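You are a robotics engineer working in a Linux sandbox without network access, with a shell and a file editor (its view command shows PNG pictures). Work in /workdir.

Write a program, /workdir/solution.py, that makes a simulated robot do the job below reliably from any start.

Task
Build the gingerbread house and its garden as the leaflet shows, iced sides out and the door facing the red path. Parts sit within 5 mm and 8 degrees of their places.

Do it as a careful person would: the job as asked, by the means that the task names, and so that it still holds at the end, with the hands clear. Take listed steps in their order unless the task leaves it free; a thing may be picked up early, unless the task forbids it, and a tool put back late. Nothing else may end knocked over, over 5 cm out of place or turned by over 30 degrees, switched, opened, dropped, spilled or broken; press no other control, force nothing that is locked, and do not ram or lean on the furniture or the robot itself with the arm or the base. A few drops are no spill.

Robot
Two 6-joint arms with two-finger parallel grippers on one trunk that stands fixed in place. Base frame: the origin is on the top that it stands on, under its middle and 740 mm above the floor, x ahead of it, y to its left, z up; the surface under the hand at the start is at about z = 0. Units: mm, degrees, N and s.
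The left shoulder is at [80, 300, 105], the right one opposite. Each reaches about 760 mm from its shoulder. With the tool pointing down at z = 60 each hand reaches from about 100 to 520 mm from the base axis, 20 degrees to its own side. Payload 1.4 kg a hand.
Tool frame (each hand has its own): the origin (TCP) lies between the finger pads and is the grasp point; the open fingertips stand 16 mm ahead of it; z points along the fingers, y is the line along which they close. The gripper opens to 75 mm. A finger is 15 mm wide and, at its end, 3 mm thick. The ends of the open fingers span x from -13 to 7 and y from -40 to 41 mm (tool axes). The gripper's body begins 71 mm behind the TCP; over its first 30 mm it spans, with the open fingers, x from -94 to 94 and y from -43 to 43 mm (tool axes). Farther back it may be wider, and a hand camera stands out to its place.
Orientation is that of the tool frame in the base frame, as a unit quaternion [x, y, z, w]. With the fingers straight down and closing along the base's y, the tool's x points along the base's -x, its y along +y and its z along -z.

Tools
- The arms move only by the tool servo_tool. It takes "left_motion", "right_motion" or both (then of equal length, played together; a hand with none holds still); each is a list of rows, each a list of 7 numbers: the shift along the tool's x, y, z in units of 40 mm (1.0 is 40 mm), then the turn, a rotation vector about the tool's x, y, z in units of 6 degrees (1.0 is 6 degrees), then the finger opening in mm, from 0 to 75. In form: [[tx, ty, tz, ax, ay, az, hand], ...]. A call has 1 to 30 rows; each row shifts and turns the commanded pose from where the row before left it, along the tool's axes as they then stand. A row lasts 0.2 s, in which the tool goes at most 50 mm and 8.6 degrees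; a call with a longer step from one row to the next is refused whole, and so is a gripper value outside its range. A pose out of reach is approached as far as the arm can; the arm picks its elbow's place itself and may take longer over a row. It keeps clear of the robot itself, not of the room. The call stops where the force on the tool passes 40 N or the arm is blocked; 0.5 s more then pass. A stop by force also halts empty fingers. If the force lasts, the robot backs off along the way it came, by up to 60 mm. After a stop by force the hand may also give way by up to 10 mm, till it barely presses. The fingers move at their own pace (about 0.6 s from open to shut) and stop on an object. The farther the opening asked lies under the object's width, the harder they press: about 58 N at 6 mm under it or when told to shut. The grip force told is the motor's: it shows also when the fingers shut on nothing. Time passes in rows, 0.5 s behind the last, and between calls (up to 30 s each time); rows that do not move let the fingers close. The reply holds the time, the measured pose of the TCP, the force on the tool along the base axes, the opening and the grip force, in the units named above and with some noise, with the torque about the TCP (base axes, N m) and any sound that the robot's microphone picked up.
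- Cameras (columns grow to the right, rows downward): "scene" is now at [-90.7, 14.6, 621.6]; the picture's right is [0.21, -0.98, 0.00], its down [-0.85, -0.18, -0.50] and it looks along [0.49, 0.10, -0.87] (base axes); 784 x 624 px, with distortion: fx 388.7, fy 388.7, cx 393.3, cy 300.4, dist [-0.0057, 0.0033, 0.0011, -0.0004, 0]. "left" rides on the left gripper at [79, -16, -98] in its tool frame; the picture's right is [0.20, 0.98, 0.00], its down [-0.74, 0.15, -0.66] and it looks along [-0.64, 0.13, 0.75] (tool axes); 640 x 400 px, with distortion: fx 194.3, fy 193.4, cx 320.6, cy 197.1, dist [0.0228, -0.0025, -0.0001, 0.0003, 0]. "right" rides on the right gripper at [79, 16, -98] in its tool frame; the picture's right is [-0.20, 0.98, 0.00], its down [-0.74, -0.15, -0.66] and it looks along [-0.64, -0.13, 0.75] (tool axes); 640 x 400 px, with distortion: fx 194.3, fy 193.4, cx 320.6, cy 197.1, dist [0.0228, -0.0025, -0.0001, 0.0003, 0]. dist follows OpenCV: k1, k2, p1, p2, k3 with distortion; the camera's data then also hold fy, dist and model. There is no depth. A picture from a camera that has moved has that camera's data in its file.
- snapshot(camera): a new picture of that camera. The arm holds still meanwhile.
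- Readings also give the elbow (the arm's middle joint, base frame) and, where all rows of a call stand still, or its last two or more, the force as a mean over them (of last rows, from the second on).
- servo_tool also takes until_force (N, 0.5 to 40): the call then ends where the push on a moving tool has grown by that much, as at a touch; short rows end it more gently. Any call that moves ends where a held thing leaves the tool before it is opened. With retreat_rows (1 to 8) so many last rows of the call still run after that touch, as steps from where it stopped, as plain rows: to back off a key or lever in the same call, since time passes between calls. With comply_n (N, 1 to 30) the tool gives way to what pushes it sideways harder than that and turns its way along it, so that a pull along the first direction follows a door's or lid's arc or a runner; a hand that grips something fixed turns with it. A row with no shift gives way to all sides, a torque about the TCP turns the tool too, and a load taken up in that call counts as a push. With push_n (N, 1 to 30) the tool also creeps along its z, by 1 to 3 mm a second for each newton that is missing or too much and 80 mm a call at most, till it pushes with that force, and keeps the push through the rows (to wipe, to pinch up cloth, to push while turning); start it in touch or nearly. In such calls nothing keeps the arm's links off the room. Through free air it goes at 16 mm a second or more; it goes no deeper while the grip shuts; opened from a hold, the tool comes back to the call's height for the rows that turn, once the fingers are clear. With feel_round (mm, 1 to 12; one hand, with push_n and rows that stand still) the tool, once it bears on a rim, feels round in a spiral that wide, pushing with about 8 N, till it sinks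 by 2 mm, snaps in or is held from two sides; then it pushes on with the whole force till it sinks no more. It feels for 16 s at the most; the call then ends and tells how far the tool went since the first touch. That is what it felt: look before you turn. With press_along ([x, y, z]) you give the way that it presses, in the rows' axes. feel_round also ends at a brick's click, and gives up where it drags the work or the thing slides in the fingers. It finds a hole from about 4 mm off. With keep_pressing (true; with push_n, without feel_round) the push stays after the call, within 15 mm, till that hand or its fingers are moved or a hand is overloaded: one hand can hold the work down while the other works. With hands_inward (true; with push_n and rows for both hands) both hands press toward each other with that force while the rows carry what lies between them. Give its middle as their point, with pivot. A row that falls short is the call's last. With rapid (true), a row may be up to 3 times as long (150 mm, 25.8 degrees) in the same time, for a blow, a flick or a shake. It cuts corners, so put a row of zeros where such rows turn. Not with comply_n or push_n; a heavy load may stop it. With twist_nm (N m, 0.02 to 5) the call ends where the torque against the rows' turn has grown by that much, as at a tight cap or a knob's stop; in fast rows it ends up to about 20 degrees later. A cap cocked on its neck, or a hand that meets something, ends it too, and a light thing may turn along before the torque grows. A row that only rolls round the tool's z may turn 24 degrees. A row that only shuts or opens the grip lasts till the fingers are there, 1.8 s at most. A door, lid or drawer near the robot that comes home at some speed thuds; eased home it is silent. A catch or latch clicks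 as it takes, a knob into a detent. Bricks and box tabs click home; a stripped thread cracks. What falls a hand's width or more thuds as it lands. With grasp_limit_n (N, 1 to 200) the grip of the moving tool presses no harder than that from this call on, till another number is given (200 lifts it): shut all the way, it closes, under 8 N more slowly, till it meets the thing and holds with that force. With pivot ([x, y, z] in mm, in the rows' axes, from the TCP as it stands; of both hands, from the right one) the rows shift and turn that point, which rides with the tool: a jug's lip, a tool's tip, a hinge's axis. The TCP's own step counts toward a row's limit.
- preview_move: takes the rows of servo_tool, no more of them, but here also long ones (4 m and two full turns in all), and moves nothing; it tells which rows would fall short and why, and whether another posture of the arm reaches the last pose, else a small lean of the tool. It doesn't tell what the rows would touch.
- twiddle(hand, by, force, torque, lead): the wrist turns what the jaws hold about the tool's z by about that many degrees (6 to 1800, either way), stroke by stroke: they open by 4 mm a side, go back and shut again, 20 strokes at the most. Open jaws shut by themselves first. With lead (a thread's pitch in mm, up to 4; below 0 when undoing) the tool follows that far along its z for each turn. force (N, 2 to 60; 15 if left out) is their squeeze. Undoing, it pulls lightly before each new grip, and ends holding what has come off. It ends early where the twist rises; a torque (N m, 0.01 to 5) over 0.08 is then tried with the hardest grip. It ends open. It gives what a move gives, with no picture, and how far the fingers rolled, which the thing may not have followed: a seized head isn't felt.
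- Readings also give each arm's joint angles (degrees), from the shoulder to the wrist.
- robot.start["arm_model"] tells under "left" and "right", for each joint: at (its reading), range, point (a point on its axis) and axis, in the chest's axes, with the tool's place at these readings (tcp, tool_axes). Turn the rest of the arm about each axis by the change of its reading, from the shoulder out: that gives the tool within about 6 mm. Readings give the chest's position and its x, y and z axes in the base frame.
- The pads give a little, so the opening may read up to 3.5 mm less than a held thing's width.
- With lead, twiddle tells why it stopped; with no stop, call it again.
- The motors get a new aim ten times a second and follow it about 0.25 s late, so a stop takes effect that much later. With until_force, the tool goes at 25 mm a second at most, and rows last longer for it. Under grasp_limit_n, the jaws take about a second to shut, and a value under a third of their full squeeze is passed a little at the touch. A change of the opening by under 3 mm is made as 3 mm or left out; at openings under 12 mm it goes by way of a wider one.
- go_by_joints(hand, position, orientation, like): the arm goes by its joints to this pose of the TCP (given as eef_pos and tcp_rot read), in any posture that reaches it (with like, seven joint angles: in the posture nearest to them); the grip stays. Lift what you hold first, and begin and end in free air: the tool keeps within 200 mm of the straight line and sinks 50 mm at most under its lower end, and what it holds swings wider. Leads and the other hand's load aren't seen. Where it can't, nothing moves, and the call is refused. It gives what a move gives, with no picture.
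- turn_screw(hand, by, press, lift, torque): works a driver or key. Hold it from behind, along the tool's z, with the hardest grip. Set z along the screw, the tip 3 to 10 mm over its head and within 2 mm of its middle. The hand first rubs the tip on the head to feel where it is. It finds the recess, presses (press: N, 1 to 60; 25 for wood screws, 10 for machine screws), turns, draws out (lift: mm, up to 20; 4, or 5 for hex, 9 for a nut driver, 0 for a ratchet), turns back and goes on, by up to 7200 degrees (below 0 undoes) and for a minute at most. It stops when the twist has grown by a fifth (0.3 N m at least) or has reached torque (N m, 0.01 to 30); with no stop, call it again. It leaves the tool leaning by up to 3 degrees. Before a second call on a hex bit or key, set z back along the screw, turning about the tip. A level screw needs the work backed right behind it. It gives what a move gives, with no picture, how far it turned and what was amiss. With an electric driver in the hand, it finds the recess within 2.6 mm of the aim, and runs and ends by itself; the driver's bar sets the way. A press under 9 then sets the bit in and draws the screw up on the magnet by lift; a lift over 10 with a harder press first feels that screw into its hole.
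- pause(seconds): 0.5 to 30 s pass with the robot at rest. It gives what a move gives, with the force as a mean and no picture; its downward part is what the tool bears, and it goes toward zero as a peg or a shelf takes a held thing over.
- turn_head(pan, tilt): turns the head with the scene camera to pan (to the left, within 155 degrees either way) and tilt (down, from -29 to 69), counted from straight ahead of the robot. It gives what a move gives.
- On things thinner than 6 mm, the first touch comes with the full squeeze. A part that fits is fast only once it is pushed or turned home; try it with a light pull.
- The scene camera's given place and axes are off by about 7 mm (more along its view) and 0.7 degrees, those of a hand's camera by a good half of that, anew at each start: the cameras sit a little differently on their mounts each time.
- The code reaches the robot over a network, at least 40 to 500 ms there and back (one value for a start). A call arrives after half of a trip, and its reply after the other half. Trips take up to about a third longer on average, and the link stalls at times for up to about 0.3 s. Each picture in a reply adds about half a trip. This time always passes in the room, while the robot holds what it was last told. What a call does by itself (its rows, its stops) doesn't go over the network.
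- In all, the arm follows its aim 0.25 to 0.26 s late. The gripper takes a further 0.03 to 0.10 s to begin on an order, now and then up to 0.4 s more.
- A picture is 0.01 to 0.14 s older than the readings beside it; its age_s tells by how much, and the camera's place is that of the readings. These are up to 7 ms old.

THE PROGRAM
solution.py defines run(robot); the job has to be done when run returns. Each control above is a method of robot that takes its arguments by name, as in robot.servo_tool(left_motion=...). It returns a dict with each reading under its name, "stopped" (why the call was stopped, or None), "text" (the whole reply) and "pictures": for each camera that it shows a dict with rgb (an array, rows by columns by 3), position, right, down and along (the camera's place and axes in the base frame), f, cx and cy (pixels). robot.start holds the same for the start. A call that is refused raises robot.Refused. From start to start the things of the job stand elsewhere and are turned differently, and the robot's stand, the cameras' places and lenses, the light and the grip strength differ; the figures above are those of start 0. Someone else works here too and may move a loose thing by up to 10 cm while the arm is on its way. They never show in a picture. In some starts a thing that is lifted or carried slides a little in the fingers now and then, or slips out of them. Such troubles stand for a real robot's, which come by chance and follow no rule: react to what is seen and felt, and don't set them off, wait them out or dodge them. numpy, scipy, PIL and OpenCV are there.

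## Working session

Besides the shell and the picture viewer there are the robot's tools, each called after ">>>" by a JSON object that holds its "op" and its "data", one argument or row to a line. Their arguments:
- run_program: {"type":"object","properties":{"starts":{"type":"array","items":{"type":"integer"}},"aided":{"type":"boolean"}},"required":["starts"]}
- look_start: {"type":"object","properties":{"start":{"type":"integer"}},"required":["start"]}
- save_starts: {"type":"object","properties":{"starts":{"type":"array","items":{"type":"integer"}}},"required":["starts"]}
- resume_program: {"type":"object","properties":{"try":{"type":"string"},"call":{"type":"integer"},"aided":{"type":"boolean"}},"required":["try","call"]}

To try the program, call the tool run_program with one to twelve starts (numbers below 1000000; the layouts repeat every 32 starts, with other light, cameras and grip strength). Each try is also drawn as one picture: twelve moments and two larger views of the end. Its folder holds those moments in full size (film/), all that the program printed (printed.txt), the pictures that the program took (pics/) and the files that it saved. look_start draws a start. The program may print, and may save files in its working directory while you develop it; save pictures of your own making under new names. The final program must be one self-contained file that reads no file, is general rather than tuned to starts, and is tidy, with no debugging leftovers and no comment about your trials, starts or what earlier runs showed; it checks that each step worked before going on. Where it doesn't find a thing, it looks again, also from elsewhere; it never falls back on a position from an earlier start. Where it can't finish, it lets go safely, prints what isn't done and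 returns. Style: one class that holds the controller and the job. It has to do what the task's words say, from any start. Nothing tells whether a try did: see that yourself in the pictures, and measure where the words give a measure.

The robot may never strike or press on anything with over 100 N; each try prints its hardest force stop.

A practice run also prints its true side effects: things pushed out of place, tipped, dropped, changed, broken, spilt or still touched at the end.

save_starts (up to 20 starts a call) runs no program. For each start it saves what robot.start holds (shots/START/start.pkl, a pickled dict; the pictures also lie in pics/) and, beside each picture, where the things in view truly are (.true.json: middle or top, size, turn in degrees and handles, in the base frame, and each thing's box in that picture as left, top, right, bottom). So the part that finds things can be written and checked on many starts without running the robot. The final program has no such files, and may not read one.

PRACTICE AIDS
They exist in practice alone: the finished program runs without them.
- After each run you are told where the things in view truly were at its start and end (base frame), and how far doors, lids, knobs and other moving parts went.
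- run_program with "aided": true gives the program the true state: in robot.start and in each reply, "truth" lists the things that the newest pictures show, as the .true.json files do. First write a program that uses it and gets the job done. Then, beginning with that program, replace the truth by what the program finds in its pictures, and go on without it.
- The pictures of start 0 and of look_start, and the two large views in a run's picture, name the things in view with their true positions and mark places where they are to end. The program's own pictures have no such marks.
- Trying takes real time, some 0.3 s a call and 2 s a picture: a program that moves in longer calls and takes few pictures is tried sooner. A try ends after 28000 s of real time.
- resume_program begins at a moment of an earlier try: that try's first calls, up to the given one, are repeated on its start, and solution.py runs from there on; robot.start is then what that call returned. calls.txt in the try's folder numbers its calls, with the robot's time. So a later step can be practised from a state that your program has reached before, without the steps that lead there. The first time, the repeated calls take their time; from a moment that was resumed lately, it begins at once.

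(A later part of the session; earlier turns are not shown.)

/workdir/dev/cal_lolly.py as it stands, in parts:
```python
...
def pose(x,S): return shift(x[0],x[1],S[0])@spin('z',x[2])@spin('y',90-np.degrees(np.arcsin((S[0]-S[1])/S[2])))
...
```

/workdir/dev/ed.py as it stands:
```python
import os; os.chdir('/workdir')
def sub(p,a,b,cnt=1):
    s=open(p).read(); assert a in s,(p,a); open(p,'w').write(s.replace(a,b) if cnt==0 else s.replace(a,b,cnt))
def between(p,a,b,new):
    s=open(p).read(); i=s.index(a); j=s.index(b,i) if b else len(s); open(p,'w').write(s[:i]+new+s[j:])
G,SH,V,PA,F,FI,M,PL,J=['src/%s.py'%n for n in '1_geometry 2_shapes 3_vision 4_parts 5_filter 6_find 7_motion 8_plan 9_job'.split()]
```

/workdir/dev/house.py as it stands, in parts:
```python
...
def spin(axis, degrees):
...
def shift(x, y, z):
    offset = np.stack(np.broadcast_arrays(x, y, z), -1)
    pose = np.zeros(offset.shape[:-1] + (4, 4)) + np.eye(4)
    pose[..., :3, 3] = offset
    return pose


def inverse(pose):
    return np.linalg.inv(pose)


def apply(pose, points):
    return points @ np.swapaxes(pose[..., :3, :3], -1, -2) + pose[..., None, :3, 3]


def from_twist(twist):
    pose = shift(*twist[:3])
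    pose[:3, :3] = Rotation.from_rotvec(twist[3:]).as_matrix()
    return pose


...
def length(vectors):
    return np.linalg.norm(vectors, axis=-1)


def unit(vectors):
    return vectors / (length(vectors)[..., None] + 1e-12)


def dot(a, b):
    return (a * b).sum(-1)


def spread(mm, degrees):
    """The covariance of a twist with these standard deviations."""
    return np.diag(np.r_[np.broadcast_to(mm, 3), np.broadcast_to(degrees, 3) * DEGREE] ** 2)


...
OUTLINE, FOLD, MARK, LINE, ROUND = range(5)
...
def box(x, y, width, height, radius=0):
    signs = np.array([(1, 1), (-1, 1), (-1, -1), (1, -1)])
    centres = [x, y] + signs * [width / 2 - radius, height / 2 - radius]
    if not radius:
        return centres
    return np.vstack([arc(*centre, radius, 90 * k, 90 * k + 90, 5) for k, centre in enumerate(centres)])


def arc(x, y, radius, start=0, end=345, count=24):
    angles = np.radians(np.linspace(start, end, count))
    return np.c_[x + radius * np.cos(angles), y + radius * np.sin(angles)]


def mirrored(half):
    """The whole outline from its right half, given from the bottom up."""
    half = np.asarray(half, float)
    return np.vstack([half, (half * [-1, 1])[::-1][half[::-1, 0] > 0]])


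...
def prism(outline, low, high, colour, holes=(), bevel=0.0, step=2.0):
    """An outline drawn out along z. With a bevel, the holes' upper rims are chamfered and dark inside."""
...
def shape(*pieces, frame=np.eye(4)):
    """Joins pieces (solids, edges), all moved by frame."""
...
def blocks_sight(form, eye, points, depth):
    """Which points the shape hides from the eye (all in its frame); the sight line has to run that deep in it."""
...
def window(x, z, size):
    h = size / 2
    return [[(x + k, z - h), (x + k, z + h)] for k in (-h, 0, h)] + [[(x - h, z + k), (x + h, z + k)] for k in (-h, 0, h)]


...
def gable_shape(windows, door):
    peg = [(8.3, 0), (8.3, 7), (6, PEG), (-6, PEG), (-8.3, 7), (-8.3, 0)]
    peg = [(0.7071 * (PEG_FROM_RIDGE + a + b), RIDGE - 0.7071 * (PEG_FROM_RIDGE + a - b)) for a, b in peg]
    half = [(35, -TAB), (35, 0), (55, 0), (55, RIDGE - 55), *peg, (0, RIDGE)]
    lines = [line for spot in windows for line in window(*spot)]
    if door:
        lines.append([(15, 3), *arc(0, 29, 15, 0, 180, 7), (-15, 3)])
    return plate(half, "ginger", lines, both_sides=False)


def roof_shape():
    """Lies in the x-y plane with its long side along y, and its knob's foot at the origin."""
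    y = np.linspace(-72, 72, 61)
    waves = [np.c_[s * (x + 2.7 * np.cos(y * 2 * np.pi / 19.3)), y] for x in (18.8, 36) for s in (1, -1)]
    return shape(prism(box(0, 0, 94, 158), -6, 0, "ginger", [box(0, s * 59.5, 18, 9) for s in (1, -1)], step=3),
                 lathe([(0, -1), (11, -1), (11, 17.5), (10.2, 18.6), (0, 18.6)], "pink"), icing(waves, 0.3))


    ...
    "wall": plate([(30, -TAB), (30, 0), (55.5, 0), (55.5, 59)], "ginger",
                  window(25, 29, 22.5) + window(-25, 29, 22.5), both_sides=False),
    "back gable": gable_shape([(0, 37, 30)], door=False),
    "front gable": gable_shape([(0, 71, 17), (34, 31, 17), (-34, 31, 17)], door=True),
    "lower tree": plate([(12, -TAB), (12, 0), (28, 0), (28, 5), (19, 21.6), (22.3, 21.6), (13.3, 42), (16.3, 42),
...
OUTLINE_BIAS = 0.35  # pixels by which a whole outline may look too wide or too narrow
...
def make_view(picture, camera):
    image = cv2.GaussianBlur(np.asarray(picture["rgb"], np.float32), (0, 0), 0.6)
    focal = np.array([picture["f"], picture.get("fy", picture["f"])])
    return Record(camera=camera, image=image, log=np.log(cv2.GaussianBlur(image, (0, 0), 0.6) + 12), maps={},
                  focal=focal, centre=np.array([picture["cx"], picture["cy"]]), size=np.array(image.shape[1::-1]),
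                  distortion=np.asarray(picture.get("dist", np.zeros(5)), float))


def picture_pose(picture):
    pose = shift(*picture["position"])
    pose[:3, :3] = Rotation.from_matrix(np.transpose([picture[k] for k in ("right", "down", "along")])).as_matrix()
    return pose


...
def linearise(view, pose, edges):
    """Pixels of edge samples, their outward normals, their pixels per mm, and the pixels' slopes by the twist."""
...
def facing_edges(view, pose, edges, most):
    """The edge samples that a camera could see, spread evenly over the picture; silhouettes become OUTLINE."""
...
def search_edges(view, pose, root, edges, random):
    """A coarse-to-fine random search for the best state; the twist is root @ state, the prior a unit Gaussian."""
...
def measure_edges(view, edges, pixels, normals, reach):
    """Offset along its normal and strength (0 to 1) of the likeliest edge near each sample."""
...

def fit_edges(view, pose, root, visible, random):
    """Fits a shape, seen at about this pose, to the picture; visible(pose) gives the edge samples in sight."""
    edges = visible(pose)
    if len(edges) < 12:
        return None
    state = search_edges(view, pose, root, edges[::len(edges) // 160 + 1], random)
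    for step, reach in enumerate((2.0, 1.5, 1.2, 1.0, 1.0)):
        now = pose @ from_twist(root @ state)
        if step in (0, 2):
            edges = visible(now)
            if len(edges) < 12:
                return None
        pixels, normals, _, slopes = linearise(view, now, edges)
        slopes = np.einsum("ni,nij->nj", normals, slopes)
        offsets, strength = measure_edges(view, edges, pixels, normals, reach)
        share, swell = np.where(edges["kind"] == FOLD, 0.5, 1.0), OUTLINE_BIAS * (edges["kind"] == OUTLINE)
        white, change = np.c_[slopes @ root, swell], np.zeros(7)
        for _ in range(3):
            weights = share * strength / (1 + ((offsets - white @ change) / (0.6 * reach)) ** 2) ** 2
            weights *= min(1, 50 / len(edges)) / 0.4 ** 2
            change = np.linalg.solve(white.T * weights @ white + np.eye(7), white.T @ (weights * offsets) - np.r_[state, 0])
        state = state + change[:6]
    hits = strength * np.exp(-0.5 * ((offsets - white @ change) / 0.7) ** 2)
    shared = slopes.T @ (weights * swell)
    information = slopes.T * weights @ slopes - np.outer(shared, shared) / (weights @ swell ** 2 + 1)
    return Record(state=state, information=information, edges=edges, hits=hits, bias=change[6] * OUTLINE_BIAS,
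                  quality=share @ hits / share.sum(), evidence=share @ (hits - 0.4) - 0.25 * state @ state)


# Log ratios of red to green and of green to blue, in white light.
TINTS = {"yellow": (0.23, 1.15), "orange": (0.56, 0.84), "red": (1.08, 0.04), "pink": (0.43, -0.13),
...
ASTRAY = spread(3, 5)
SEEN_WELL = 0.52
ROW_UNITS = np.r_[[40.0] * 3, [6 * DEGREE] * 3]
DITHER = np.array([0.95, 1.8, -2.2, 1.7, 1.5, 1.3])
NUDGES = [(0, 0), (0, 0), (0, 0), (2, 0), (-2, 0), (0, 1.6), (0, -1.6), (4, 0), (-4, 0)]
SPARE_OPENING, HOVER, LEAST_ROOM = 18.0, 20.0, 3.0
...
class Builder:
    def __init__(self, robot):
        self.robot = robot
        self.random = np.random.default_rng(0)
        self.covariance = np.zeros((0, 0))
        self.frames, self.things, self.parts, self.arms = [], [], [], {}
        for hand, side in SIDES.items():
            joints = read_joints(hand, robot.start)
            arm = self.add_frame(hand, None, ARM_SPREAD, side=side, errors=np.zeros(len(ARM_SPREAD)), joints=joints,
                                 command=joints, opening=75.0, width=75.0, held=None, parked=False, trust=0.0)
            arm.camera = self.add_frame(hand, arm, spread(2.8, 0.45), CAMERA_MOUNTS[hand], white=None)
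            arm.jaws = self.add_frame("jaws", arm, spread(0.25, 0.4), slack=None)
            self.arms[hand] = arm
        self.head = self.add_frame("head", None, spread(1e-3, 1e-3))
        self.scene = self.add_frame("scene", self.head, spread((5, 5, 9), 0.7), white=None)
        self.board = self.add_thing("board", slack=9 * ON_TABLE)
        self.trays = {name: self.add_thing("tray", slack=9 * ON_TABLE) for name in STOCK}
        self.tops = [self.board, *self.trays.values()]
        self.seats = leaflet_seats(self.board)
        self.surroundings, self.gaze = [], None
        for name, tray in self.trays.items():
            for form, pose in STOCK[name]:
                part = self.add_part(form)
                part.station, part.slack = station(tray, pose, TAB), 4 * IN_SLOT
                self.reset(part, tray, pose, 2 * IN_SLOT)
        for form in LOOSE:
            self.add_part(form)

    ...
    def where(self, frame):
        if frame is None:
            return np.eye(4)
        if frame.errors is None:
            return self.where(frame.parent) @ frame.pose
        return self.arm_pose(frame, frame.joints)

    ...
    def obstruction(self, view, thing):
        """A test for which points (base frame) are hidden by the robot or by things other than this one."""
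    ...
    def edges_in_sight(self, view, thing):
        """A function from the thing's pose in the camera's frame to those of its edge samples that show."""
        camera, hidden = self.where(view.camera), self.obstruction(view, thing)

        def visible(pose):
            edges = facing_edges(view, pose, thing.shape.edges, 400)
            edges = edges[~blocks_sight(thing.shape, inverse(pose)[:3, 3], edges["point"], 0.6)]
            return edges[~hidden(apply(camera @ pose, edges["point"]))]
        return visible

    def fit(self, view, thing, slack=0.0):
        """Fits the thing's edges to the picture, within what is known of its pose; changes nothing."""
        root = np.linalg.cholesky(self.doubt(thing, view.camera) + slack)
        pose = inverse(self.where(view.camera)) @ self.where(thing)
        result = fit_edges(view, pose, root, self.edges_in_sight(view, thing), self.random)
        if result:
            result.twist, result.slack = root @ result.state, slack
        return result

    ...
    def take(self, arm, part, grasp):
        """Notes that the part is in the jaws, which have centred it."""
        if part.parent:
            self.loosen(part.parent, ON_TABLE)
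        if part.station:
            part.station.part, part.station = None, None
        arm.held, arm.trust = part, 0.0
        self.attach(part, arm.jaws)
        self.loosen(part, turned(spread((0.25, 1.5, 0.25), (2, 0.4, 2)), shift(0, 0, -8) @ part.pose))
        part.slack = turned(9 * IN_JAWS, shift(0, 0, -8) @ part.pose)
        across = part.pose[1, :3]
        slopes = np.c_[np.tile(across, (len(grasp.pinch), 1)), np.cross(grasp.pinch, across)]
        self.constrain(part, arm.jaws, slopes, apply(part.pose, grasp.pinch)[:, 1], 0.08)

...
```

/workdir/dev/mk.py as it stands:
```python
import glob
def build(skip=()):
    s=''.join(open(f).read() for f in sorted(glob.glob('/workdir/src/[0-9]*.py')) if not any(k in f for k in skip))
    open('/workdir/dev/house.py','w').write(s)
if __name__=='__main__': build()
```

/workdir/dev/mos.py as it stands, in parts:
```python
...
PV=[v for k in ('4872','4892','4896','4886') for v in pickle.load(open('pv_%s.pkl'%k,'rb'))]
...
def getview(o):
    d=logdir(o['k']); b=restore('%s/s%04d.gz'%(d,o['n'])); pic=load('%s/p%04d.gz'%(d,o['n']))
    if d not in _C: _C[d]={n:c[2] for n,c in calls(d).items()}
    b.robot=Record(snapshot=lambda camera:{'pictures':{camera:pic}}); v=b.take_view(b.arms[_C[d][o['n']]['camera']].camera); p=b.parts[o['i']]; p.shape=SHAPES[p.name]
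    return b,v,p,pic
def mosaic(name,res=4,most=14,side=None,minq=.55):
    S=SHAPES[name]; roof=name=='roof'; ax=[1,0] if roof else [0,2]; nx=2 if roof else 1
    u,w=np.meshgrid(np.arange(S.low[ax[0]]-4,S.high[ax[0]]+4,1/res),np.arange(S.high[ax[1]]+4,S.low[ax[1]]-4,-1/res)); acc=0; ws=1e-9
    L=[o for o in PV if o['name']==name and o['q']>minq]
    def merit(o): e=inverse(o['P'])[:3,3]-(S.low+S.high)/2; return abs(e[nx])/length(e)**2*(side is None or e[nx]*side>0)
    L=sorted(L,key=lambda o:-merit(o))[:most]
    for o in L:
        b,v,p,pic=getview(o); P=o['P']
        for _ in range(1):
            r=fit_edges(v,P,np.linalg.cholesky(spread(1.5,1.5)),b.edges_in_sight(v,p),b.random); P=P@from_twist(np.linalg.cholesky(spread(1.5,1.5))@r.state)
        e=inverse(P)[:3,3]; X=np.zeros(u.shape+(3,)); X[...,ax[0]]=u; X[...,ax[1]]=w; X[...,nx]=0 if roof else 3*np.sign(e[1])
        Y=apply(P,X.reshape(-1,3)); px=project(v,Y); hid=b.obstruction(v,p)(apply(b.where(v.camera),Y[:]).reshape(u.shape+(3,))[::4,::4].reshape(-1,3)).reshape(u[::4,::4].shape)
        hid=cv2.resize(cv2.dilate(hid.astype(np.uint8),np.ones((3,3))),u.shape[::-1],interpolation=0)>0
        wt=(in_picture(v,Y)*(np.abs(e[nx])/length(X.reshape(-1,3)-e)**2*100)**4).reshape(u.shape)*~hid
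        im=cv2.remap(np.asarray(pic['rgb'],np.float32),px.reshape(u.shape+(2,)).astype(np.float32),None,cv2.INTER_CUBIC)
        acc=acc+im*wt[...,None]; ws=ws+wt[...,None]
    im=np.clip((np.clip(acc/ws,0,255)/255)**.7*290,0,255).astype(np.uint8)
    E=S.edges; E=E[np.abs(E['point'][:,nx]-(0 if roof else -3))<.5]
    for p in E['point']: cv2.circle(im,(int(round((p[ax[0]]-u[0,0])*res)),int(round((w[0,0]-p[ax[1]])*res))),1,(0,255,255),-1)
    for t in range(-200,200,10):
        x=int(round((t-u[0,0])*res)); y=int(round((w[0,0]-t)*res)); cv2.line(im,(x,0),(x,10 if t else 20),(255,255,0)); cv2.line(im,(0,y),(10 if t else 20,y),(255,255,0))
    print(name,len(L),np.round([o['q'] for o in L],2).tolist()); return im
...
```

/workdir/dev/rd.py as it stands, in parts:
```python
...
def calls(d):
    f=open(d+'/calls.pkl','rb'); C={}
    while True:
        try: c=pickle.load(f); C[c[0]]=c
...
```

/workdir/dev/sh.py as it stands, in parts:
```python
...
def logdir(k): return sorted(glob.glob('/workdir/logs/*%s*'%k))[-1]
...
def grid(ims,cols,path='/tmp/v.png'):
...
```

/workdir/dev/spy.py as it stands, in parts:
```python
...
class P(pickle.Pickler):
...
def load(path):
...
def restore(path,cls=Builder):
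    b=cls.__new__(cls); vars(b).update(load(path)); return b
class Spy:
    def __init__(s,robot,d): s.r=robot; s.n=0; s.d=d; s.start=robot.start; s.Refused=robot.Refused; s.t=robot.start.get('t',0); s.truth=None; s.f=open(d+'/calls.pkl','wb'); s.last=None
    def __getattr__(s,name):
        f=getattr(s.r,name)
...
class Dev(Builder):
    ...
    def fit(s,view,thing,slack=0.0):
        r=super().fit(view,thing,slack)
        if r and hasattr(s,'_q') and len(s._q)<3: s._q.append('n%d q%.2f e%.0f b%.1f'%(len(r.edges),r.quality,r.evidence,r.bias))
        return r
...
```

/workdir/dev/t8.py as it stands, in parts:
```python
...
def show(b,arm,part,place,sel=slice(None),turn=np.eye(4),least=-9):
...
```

View /tmp/v.png

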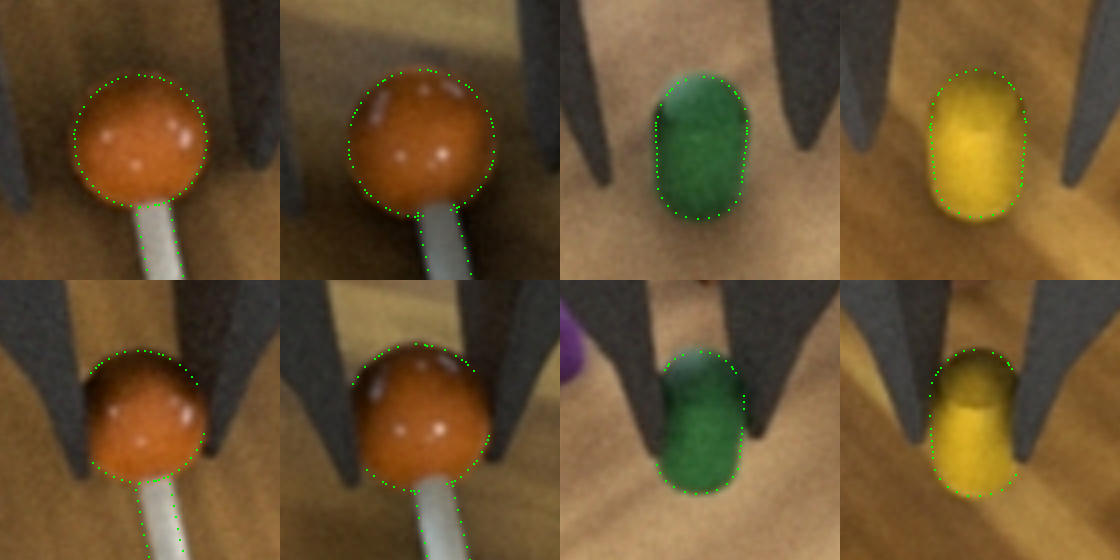

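```bash
cd /workdir/dev; cat > e1.py <<'E'
from ed import *
between(V,'def fit_edges(','# Log ratios','''def fit_edges(view, pose, root, visible, strains, random):
    """Fits a shape, seen at about this pose, to the picture; visible(pose) gives the edge samples in sight. The
    shape may be off by about each of the strains (3 x 3)."""
    edges = visible(pose)
    if len(edges) < 12:
        return None
    state = np.r_[search_edges(view, pose, root, edges[::len(edges) // 160 + 1], random), np.zeros(len(strains) + 1)]
    for step, reach in enumerate((2.0, 1.5, 1.2, 1.0, 1.0)):
        now = pose @ from_twist(root @ state[:6])
        if step in (0, 2):
            edges = visible(now)
            if len(edges) < 12:
                return None
        pixels, normals, _, slopes = linearise(view, now, edges)
        slopes = np.einsum("ni,nij->nj", normals, slopes)
        faults = np.c_[OUTLINE_BIAS * (edges["kind"] == OUTLINE), dot(edges["point"] @ strains, slopes[:, :3]).T]
        offsets, strength = measure_edges(view, edges, pixels + normals * (faults @ state[6:, None]), normals, reach)
        share = np.where(edges["kind"] == FOLD, 0.5, 1.0)
        white, change = np.c_[slopes @ root, faults], 0 * state
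        for _ in range(3):
            weights = share * strength / (1 + ((offsets - white @ change) / (0.6 * reach)) ** 2) ** 2
            weights *= min(1, 50 / len(edges)) / 0.4 ** 2
            change = np.linalg.solve(white.T * weights @ white + np.eye(len(state)), white.T @ (weights * offsets) - state)
        state = state + change
    hits = strength * np.exp(-0.5 * ((offsets - white @ change) / 0.7) ** 2)
    shared = slopes.T * weights @ faults
    information = slopes.T * weights @ slopes
    information -= shared @ np.linalg.solve(faults.T * weights @ faults + np.eye(len(strains) + 1), shared.T)
    return Record(twist=root @ state[:6], information=information, edges=edges, hits=hits, faults=state[6:],
                  quality=share @ hits / share.sum(), evidence=share @ (hits - 0.4) - 0.25 * state @ state)


''')
sub(V,'''def picture_pose(''','''def halved(view):
    """The view at half its resolution, for things that fill it."""
    if "half" not in view.maps:
        picture = dict(rgb=cv2.resize(view.image, None, fx=0.5, fy=0.5, interpolation=cv2.INTER_AREA), dist=view.distortion,
                       **dict(zip(("f", "fy", "cx", "cy"), np.r_[view.focal, view.centre - 0.5] / 2)))
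        view.maps["half"] = make_view(picture, view.camera)
    return view.maps["half"]


def picture_pose(''')
sub(F,'''        camera, hidden = self.where(view.camera), self.obstruction(view, thing)

        def visible(pose):
            edges = facing_edges(view, pose, thing.shape.edges, 400)
            edges = edges[~blocks_sight(thing.shape, inverse(pose)[:3, 3], edges["point"], 0.6)]
''','''        camera, hidden, form = self.where(view.camera), self.obstruction(view, thing), thing.shape
        for arm in self.arms.values():
            if arm.held is thing:
                squeeze = np.diag([1, min(1, (arm.width + PAD_GIVE) / arm.span), 1, 1])
                form = shape((form.solids, form.edges), frame=inverse(thing.pose) @ squeeze @ thing.pose)

        def visible(pose):
            edges = facing_edges(view, pose, form.edges, 400)
            edges = edges[~blocks_sight(form, inverse(pose)[:3, 3], edges["point"], 0.6)]
''')
sub(F,'''        """A function from the thing's pose in the camera's frame to those of its edge samples that show."""''',
'''        """A function from the thing's pose in the camera's frame to those of its edge samples that show. A held
        thing is narrower along the jaws' way."""''')
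sub(F,'''        result = fit_edges(view, pose, root, self.edges_in_sight(view, thing), self.random)
        if result:
            result.twist, result.slack = root @ result.state, slack
''','''        strains = [SIZE_DOUBT.get(thing.name.split()[-1], 0.005) * np.eye(3)]
        if any(arm.held is thing for arm in self.arms.values()):
            strains.append(0.015 * np.outer(thing.pose[1, :3], thing.pose[1, :3]))
        if thing.name == "roof" and pose[2, 3] < 150:
            view = halved(view)
        result = fit_edges(view, pose, root, self.edges_in_sight(view, thing), np.array(strains), self.random)
        if result:
            result.slack = slack
''')
sub(F,'SEEN_WELL = 0.52\n','SEEN_WELL = 0.52\nSIZE_DOUBT = {"board": 0.0005, "jaws": 0.0, "lollipop": 0.025, "gumdrop": 0.025, "stick": 0.015}\nPAD_GIVE = 0.8\n')
sub(F,'width=75.0, held=None,','width=75.0, held=None, span=None,')
sub(J,'arm.held, arm.trust = part, 0.0','arm.held, arm.span, arm.trust = part, grasp.width, 0.0')
sub(SH,'prism(box(0, 0, 94, 158), -6','prism(box(0, 0, 94, 158, 5), -6')
sub(SH,'x + 2.7 * np.cos','x + 2.9 * np.cos')
sub('dev/spy.py',"b%.1f'%(len(r.edges),r.quality,r.evidence,r.bias)","b%s'%(len(r.edges),r.quality,r.evidence,','.join('%.0f'%x for x in r.faults))")
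sub('dev/spy.py',"vars(b).update(load(path)); return b","""vars(b).update(load(path))
    for a in b.arms.values():
        if not hasattr(a,'span'): a.span=a.held and {'roof':22,'lollipop':25,'gumdrop':18}.get(a.held.name.split()[-1],6)
    return b""")
sub('dev/mos.py',"r=fit_edges(v,P,np.linalg.cholesky(spread(1.5,1.5)),b.edges_in_sight(v,p),b.random); P=P@from_twist(np.linalg.cholesky(spread(1.5,1.5))@r.state)","r=fit_edges(v,P,np.linalg.cholesky(spread(1.5,1.5)),b.edges_in_sight(v,p),np.zeros((1,3,3)),b.random); P=P@from_twist(r.twist); o['q']=r.quality")
E
python e1.py && python mk.py && cat > a_.py <<'E'
from mos import *
import house
for o in [o for o in PV if o['name']=='roof' and o['held']]:
    k,n=o['k'],o['n']; b,v,p,pic=getview(o); T=calls(logdir(k))[n][3]['truth']; tb=[t for t in T if t['name']=='snow board']
    C=inverse(b.where(v.camera)); rb=b.fit(v,b.board,spread(2,.7))
    r=max((b.fit(v,p,spread(4,3)) for _ in range(2)),key=lambda r:r.quality); s=''
    if tb and rb and rb.quality>.7 and len(rb.edges)>70:
        B=C@b.where(b.board)@from_twist(rb.twist); TB=shift(*tb[0]['centre'][:2],18)@spin('z',tb[0]['yaw']+90)
        est=apply(inverse(B)@C@b.where(p)@from_twist(r.twist),np.array([0,0,6.5]))[0]; tr=[apply(inverse(TB),np.array(t['centre']))[0] for t in T if 'roof' in t['name']]; i=np.argmin(length(np.array(tr)-est)); e=est-tr[i]; s=tr[i]-inverse(B)[:3,3]
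        s='along %.1f'%(e@unit(s))+' across %.1f'%length(np.cross(e,unit(s)))
    print(k,n,'own' if p.parent.parent.camera is v.camera else 'oth',p.parent.parent.width,'q%.2f'%r.quality,r.faults,s)
E
python a_.py
```

```text
4872 64 own 19.8 q0.70 [-0.3  0.2  0.7] along -2.3 across 0.3
4872 502 own 20.1 q0.77 [-0.2  0.2 -0.3] along 2.3 across 2.7
4872 514 oth 20.1 q0.73 [ 1.   0.1 -1. ] along -0.3 across 2.3
4872 516 own 20.1 q0.78 [-0.  -0.1 -0.4] along 1.8 across 3.1
4872 518 own 20.1 q0.81 [-0.6  0.2  0.3] along 1.3 across 4.1
4892 564 own 19.9 q0.81 [-0.5  0.2  0.2] along -0.3 across 3.7
4892 596 own 19.6 q0.72 [-0.3  0.3  0.6] 
4892 607 oth 19.6 q0.65 [0.2 0.4 0.5] along -0.5 across 1.2
4892 609 own 19.6 q0.68 [-1.6  0.1  2.7] 
4896 389 own 19.7 q0.79 [0.1 0.3 0.7] along 2.4 across 1.9
4886 62 own 20.2 q0.84 [-0.5  0.2 -0.6] 
4886 465 oth 20.5 q0.80 [ 0.  -0.2 -0.3] along 4.6 across 2.1
4886 467 own 20.2 q0.81 [-0.4  0.  -0.4] along 0.4 across 2.3
4886 499 oth 19.8 q0.85 [-0.1  0.1 -0.2] along 0.8 across 2.5
4886 501 own 19.8 q0.74 [-0.2  0.   0.6] along 0.8 across 3.0
4886 580 oth 20.2 q0.83 [-0.4  0.  -0.7] 
4886 582 own 20.2 q0.84 [-0.5 -0.  -0.7] along 0.7 across 2.0
4886 627 oth 20.0 q0.77 [ 0.6 -0.  -0.1] along 3.4 across 4.0
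4886 629 own 20.0 q0.82 [-0.3  0.  -0.2] along -0.0 across 1.9
```

```bash
cd /workdir/dev; cat > a_.py <<'E'
from mos import *
grid([mosaic('front gable',5,12,-1),mosaic('back gable',5,12,-1),mosaic('wall',5,12,-1)],3)
E
python a_.py
```

```text
front gable 12 [0.63, 0.68, 0.65, 0.84, 0.76, 0.61, 0.69, 0.63, 0.56, 0.61, 0.57, 0.67]
back gable 12 [0.57, 0.7, 0.73, 0.58, 0.57, 0.6, 0.59, 0.71, 0.61, 0.67, 0.7, 0.81]
wall 12 [0.77, 0.72, 0.81, 0.8, 0.81, 0.73, 0.73, 0.77, 0.74, 0.7, 0.79, 0.7]
```

View /tmp/v.png

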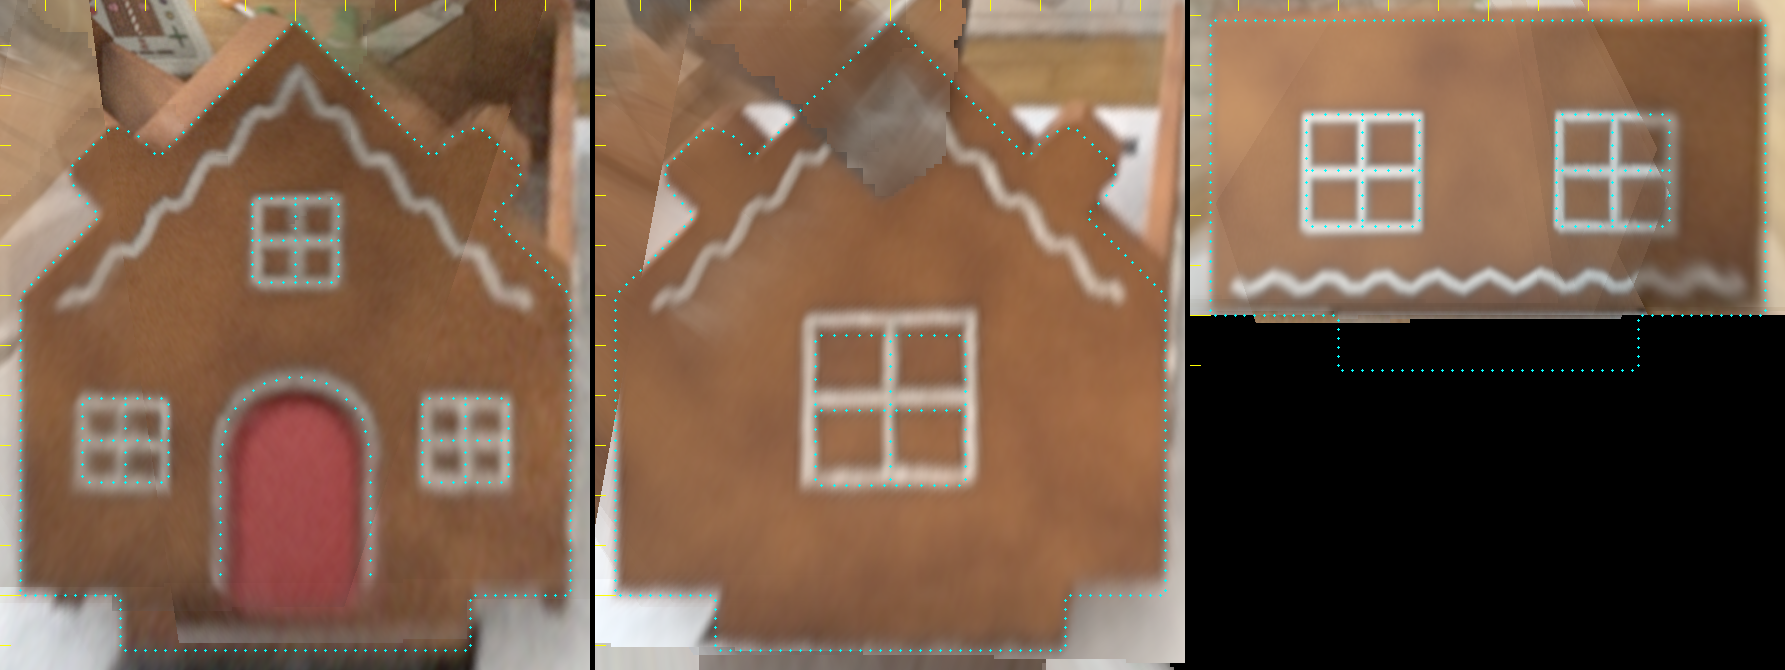

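```bash
cd /workdir/dev; cat > e1.py <<'E'
from ed import *
sub(SH,'''    lines = [line for spot in windows for line in window(*spot)]
    if door:
        lines.append([(15, 3), *arc(0, 29, 15, 0, 180, 7), (-15, 3)])
''','''    eaves = [(x - 9.3 * k, z + 9.3 * k) for k in range(5) for x, z in ((46.3, 59.0), (41.6, 59.8))] + [(0, 105)]
    lines = [line for spot in windows for line in window(*spot)] + [mirrored(eaves)]
    if door:
        lines.append([(15.5, 3), *arc(0, 28.3, 15.5, 0, 180, 7), (-15.5, 3)])
''')
sub(SH,'window(25, 29, 22.5) + window(-25, 29, 22.5), both_sides=False)','''window(25.2, 28.9, 23) + window(-25.2, 28.9, 23) + [[(5.3 * k, 8.2 - 3.4 * (k % 2)) for k in range(-9, 10)]],
                  both_sides=False)''')
sub(SH,'[(0, 37, 30)]','[(0, 38.6, 32)]')
sub(SH,'[(0, 71, 17), (34, 31, 17), (-34, 31, 17)]','[(0, 71, 17.4), (34.3, 30.8, 17.4), (-34.3, 30.8, 17.4)]')
E
python e1.py && python mk.py && cat > a_.py <<'E'
from mos import *
for n in ('front gable','back gable','wall'): mosaic(n,1,12,-1)
grid([mosaic(n,7,12,None,.5) for n in ('lower tree','upper tree','fence','man')],4)
E
python a_.py
```

```text
front gable 12 [0.63, 0.68, 0.65, 0.84, 0.74, 0.64, 0.67, 0.59, 0.55, 0.64, 0.52, 0.51]
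back gable 12 [0.72, 0.62, 0.76, 0.58, 0.5, 0.51, 0.49, 0.58, 0.5, 0.53, 0.7, 0.81]
wall 12 [0.72, 0.71, 0.77, 0.77, 0.75, 0.71, 0.71, 0.75, 0.73, 0.7, 0.76, 0.72]
lower tree 12 [0.82, 0.82, 0.74, 0.78, 0.81, 0.8, 0.67, 0.72, 0.79, 0.69, 0.79, 0.79]
upper tree 12 [0.7, 0.68, 0.68, 0.66, 0.72, 0.68, 0.71, 0.76, 0.69, 0.71, 0.71, 0.68]
fence 12 [0.71, 0.73, 0.54, 0.58, 0.75, 0.59, 0.61, 0.67, 0.77, 0.69, 0.59, 0.58]
man 8 [0.59, 0.6, 0.61, 0.63, 0.82, 0.57, 0.79, 0.64]
```

View /tmp/v.png

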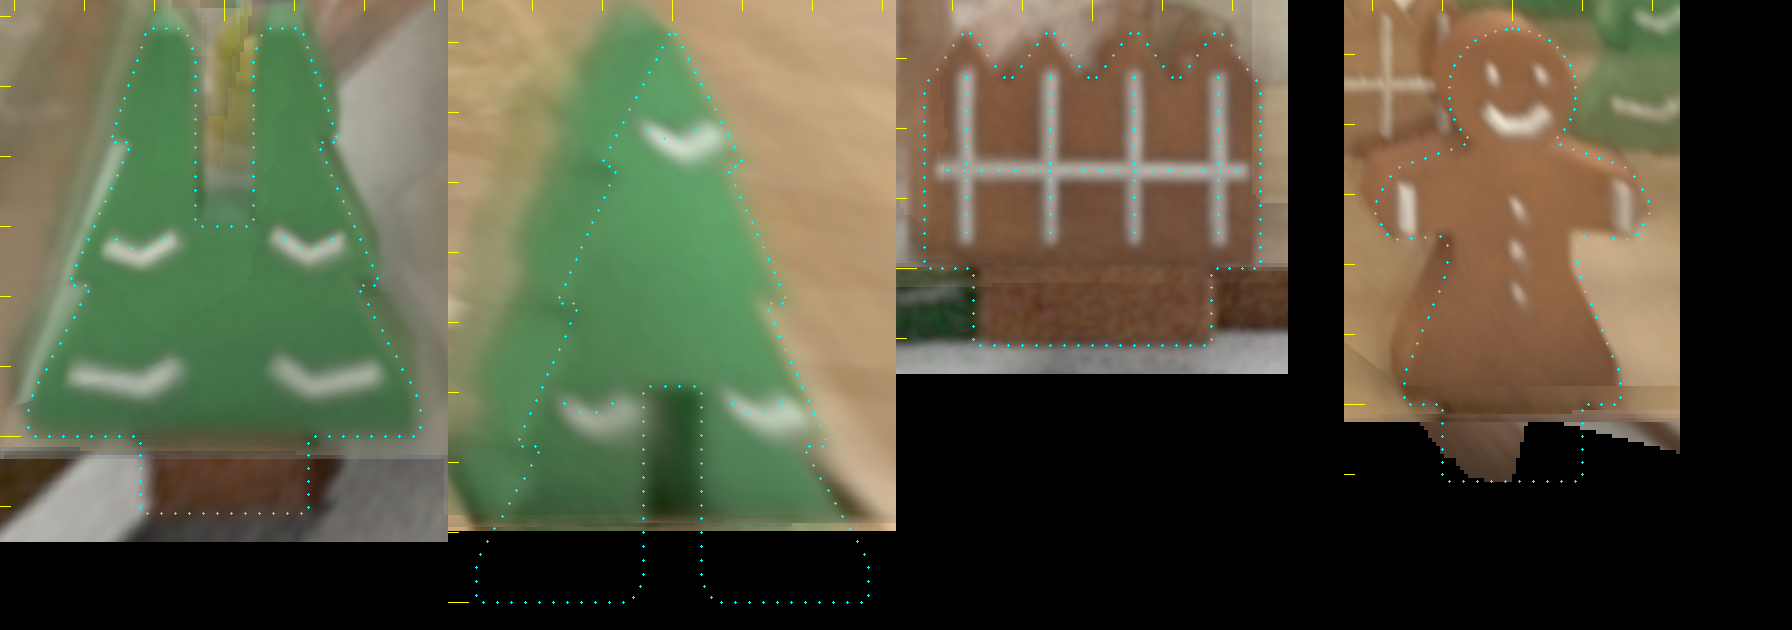

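```bash
cd /workdir; wc -l src/*.py; ls dev runs logs
```

```text
  236 src/1_geometry.py
  287 src/2_shapes.py
  225 src/3_vision.py
  129 src/4_parts.py
  270 src/5_filter.py
  200 src/6_find.py
  156 src/7_motion.py
  112 src/8_plan.py
  255 src/9_job.py
 1870 total
dev:
__pycache__
a.txt
a_.py
armba.py
armfit.py
b.txt
ba_board.py
board_views.pkl
bv_4872.pkl
bv_4886.pkl
bv_4892.pkl
bv_4896.pkl
cal2.py
cal_lolly.py
coll.py
e1.py
ed.py
ev.sh
ext.py
fitjaw.py
flat.pkl
flat2.pkl
house.py
layouts.pkl
lg.sh
lib.py
mk.py
mos.py
o2.py
ortho.py
par.sh
pv_4872.pkl
pv_4886.pkl
pv_4892.pkl
pv_4896.pkl
rd.py
resid.pkl
resid.py
scale.py
sh.py
spy.py
starts.pkl
t1.py
t2.py
t3.py
t4.py
t5.py
t6.py
t7.py
t8.py
tri.py
viz.py

logs:
30140446_3673
30142556_3835
30143047_3934
30143048_3942
30143048_3946
30143048_3954
30143427_4196
30171506_4872
30171507_4886
30171507_4892
30171507_4896

runs:
002_start1
003_start0
004_start0
005_start0
006_start2
007_start2
008_start2
009_start2
010_start2
011_start2
012_start2
013_start4
014_start4
015_start0
015_start1
015_start3
015_start4
016_start4
017_start0
017_start2
017_start4
017_start7
```

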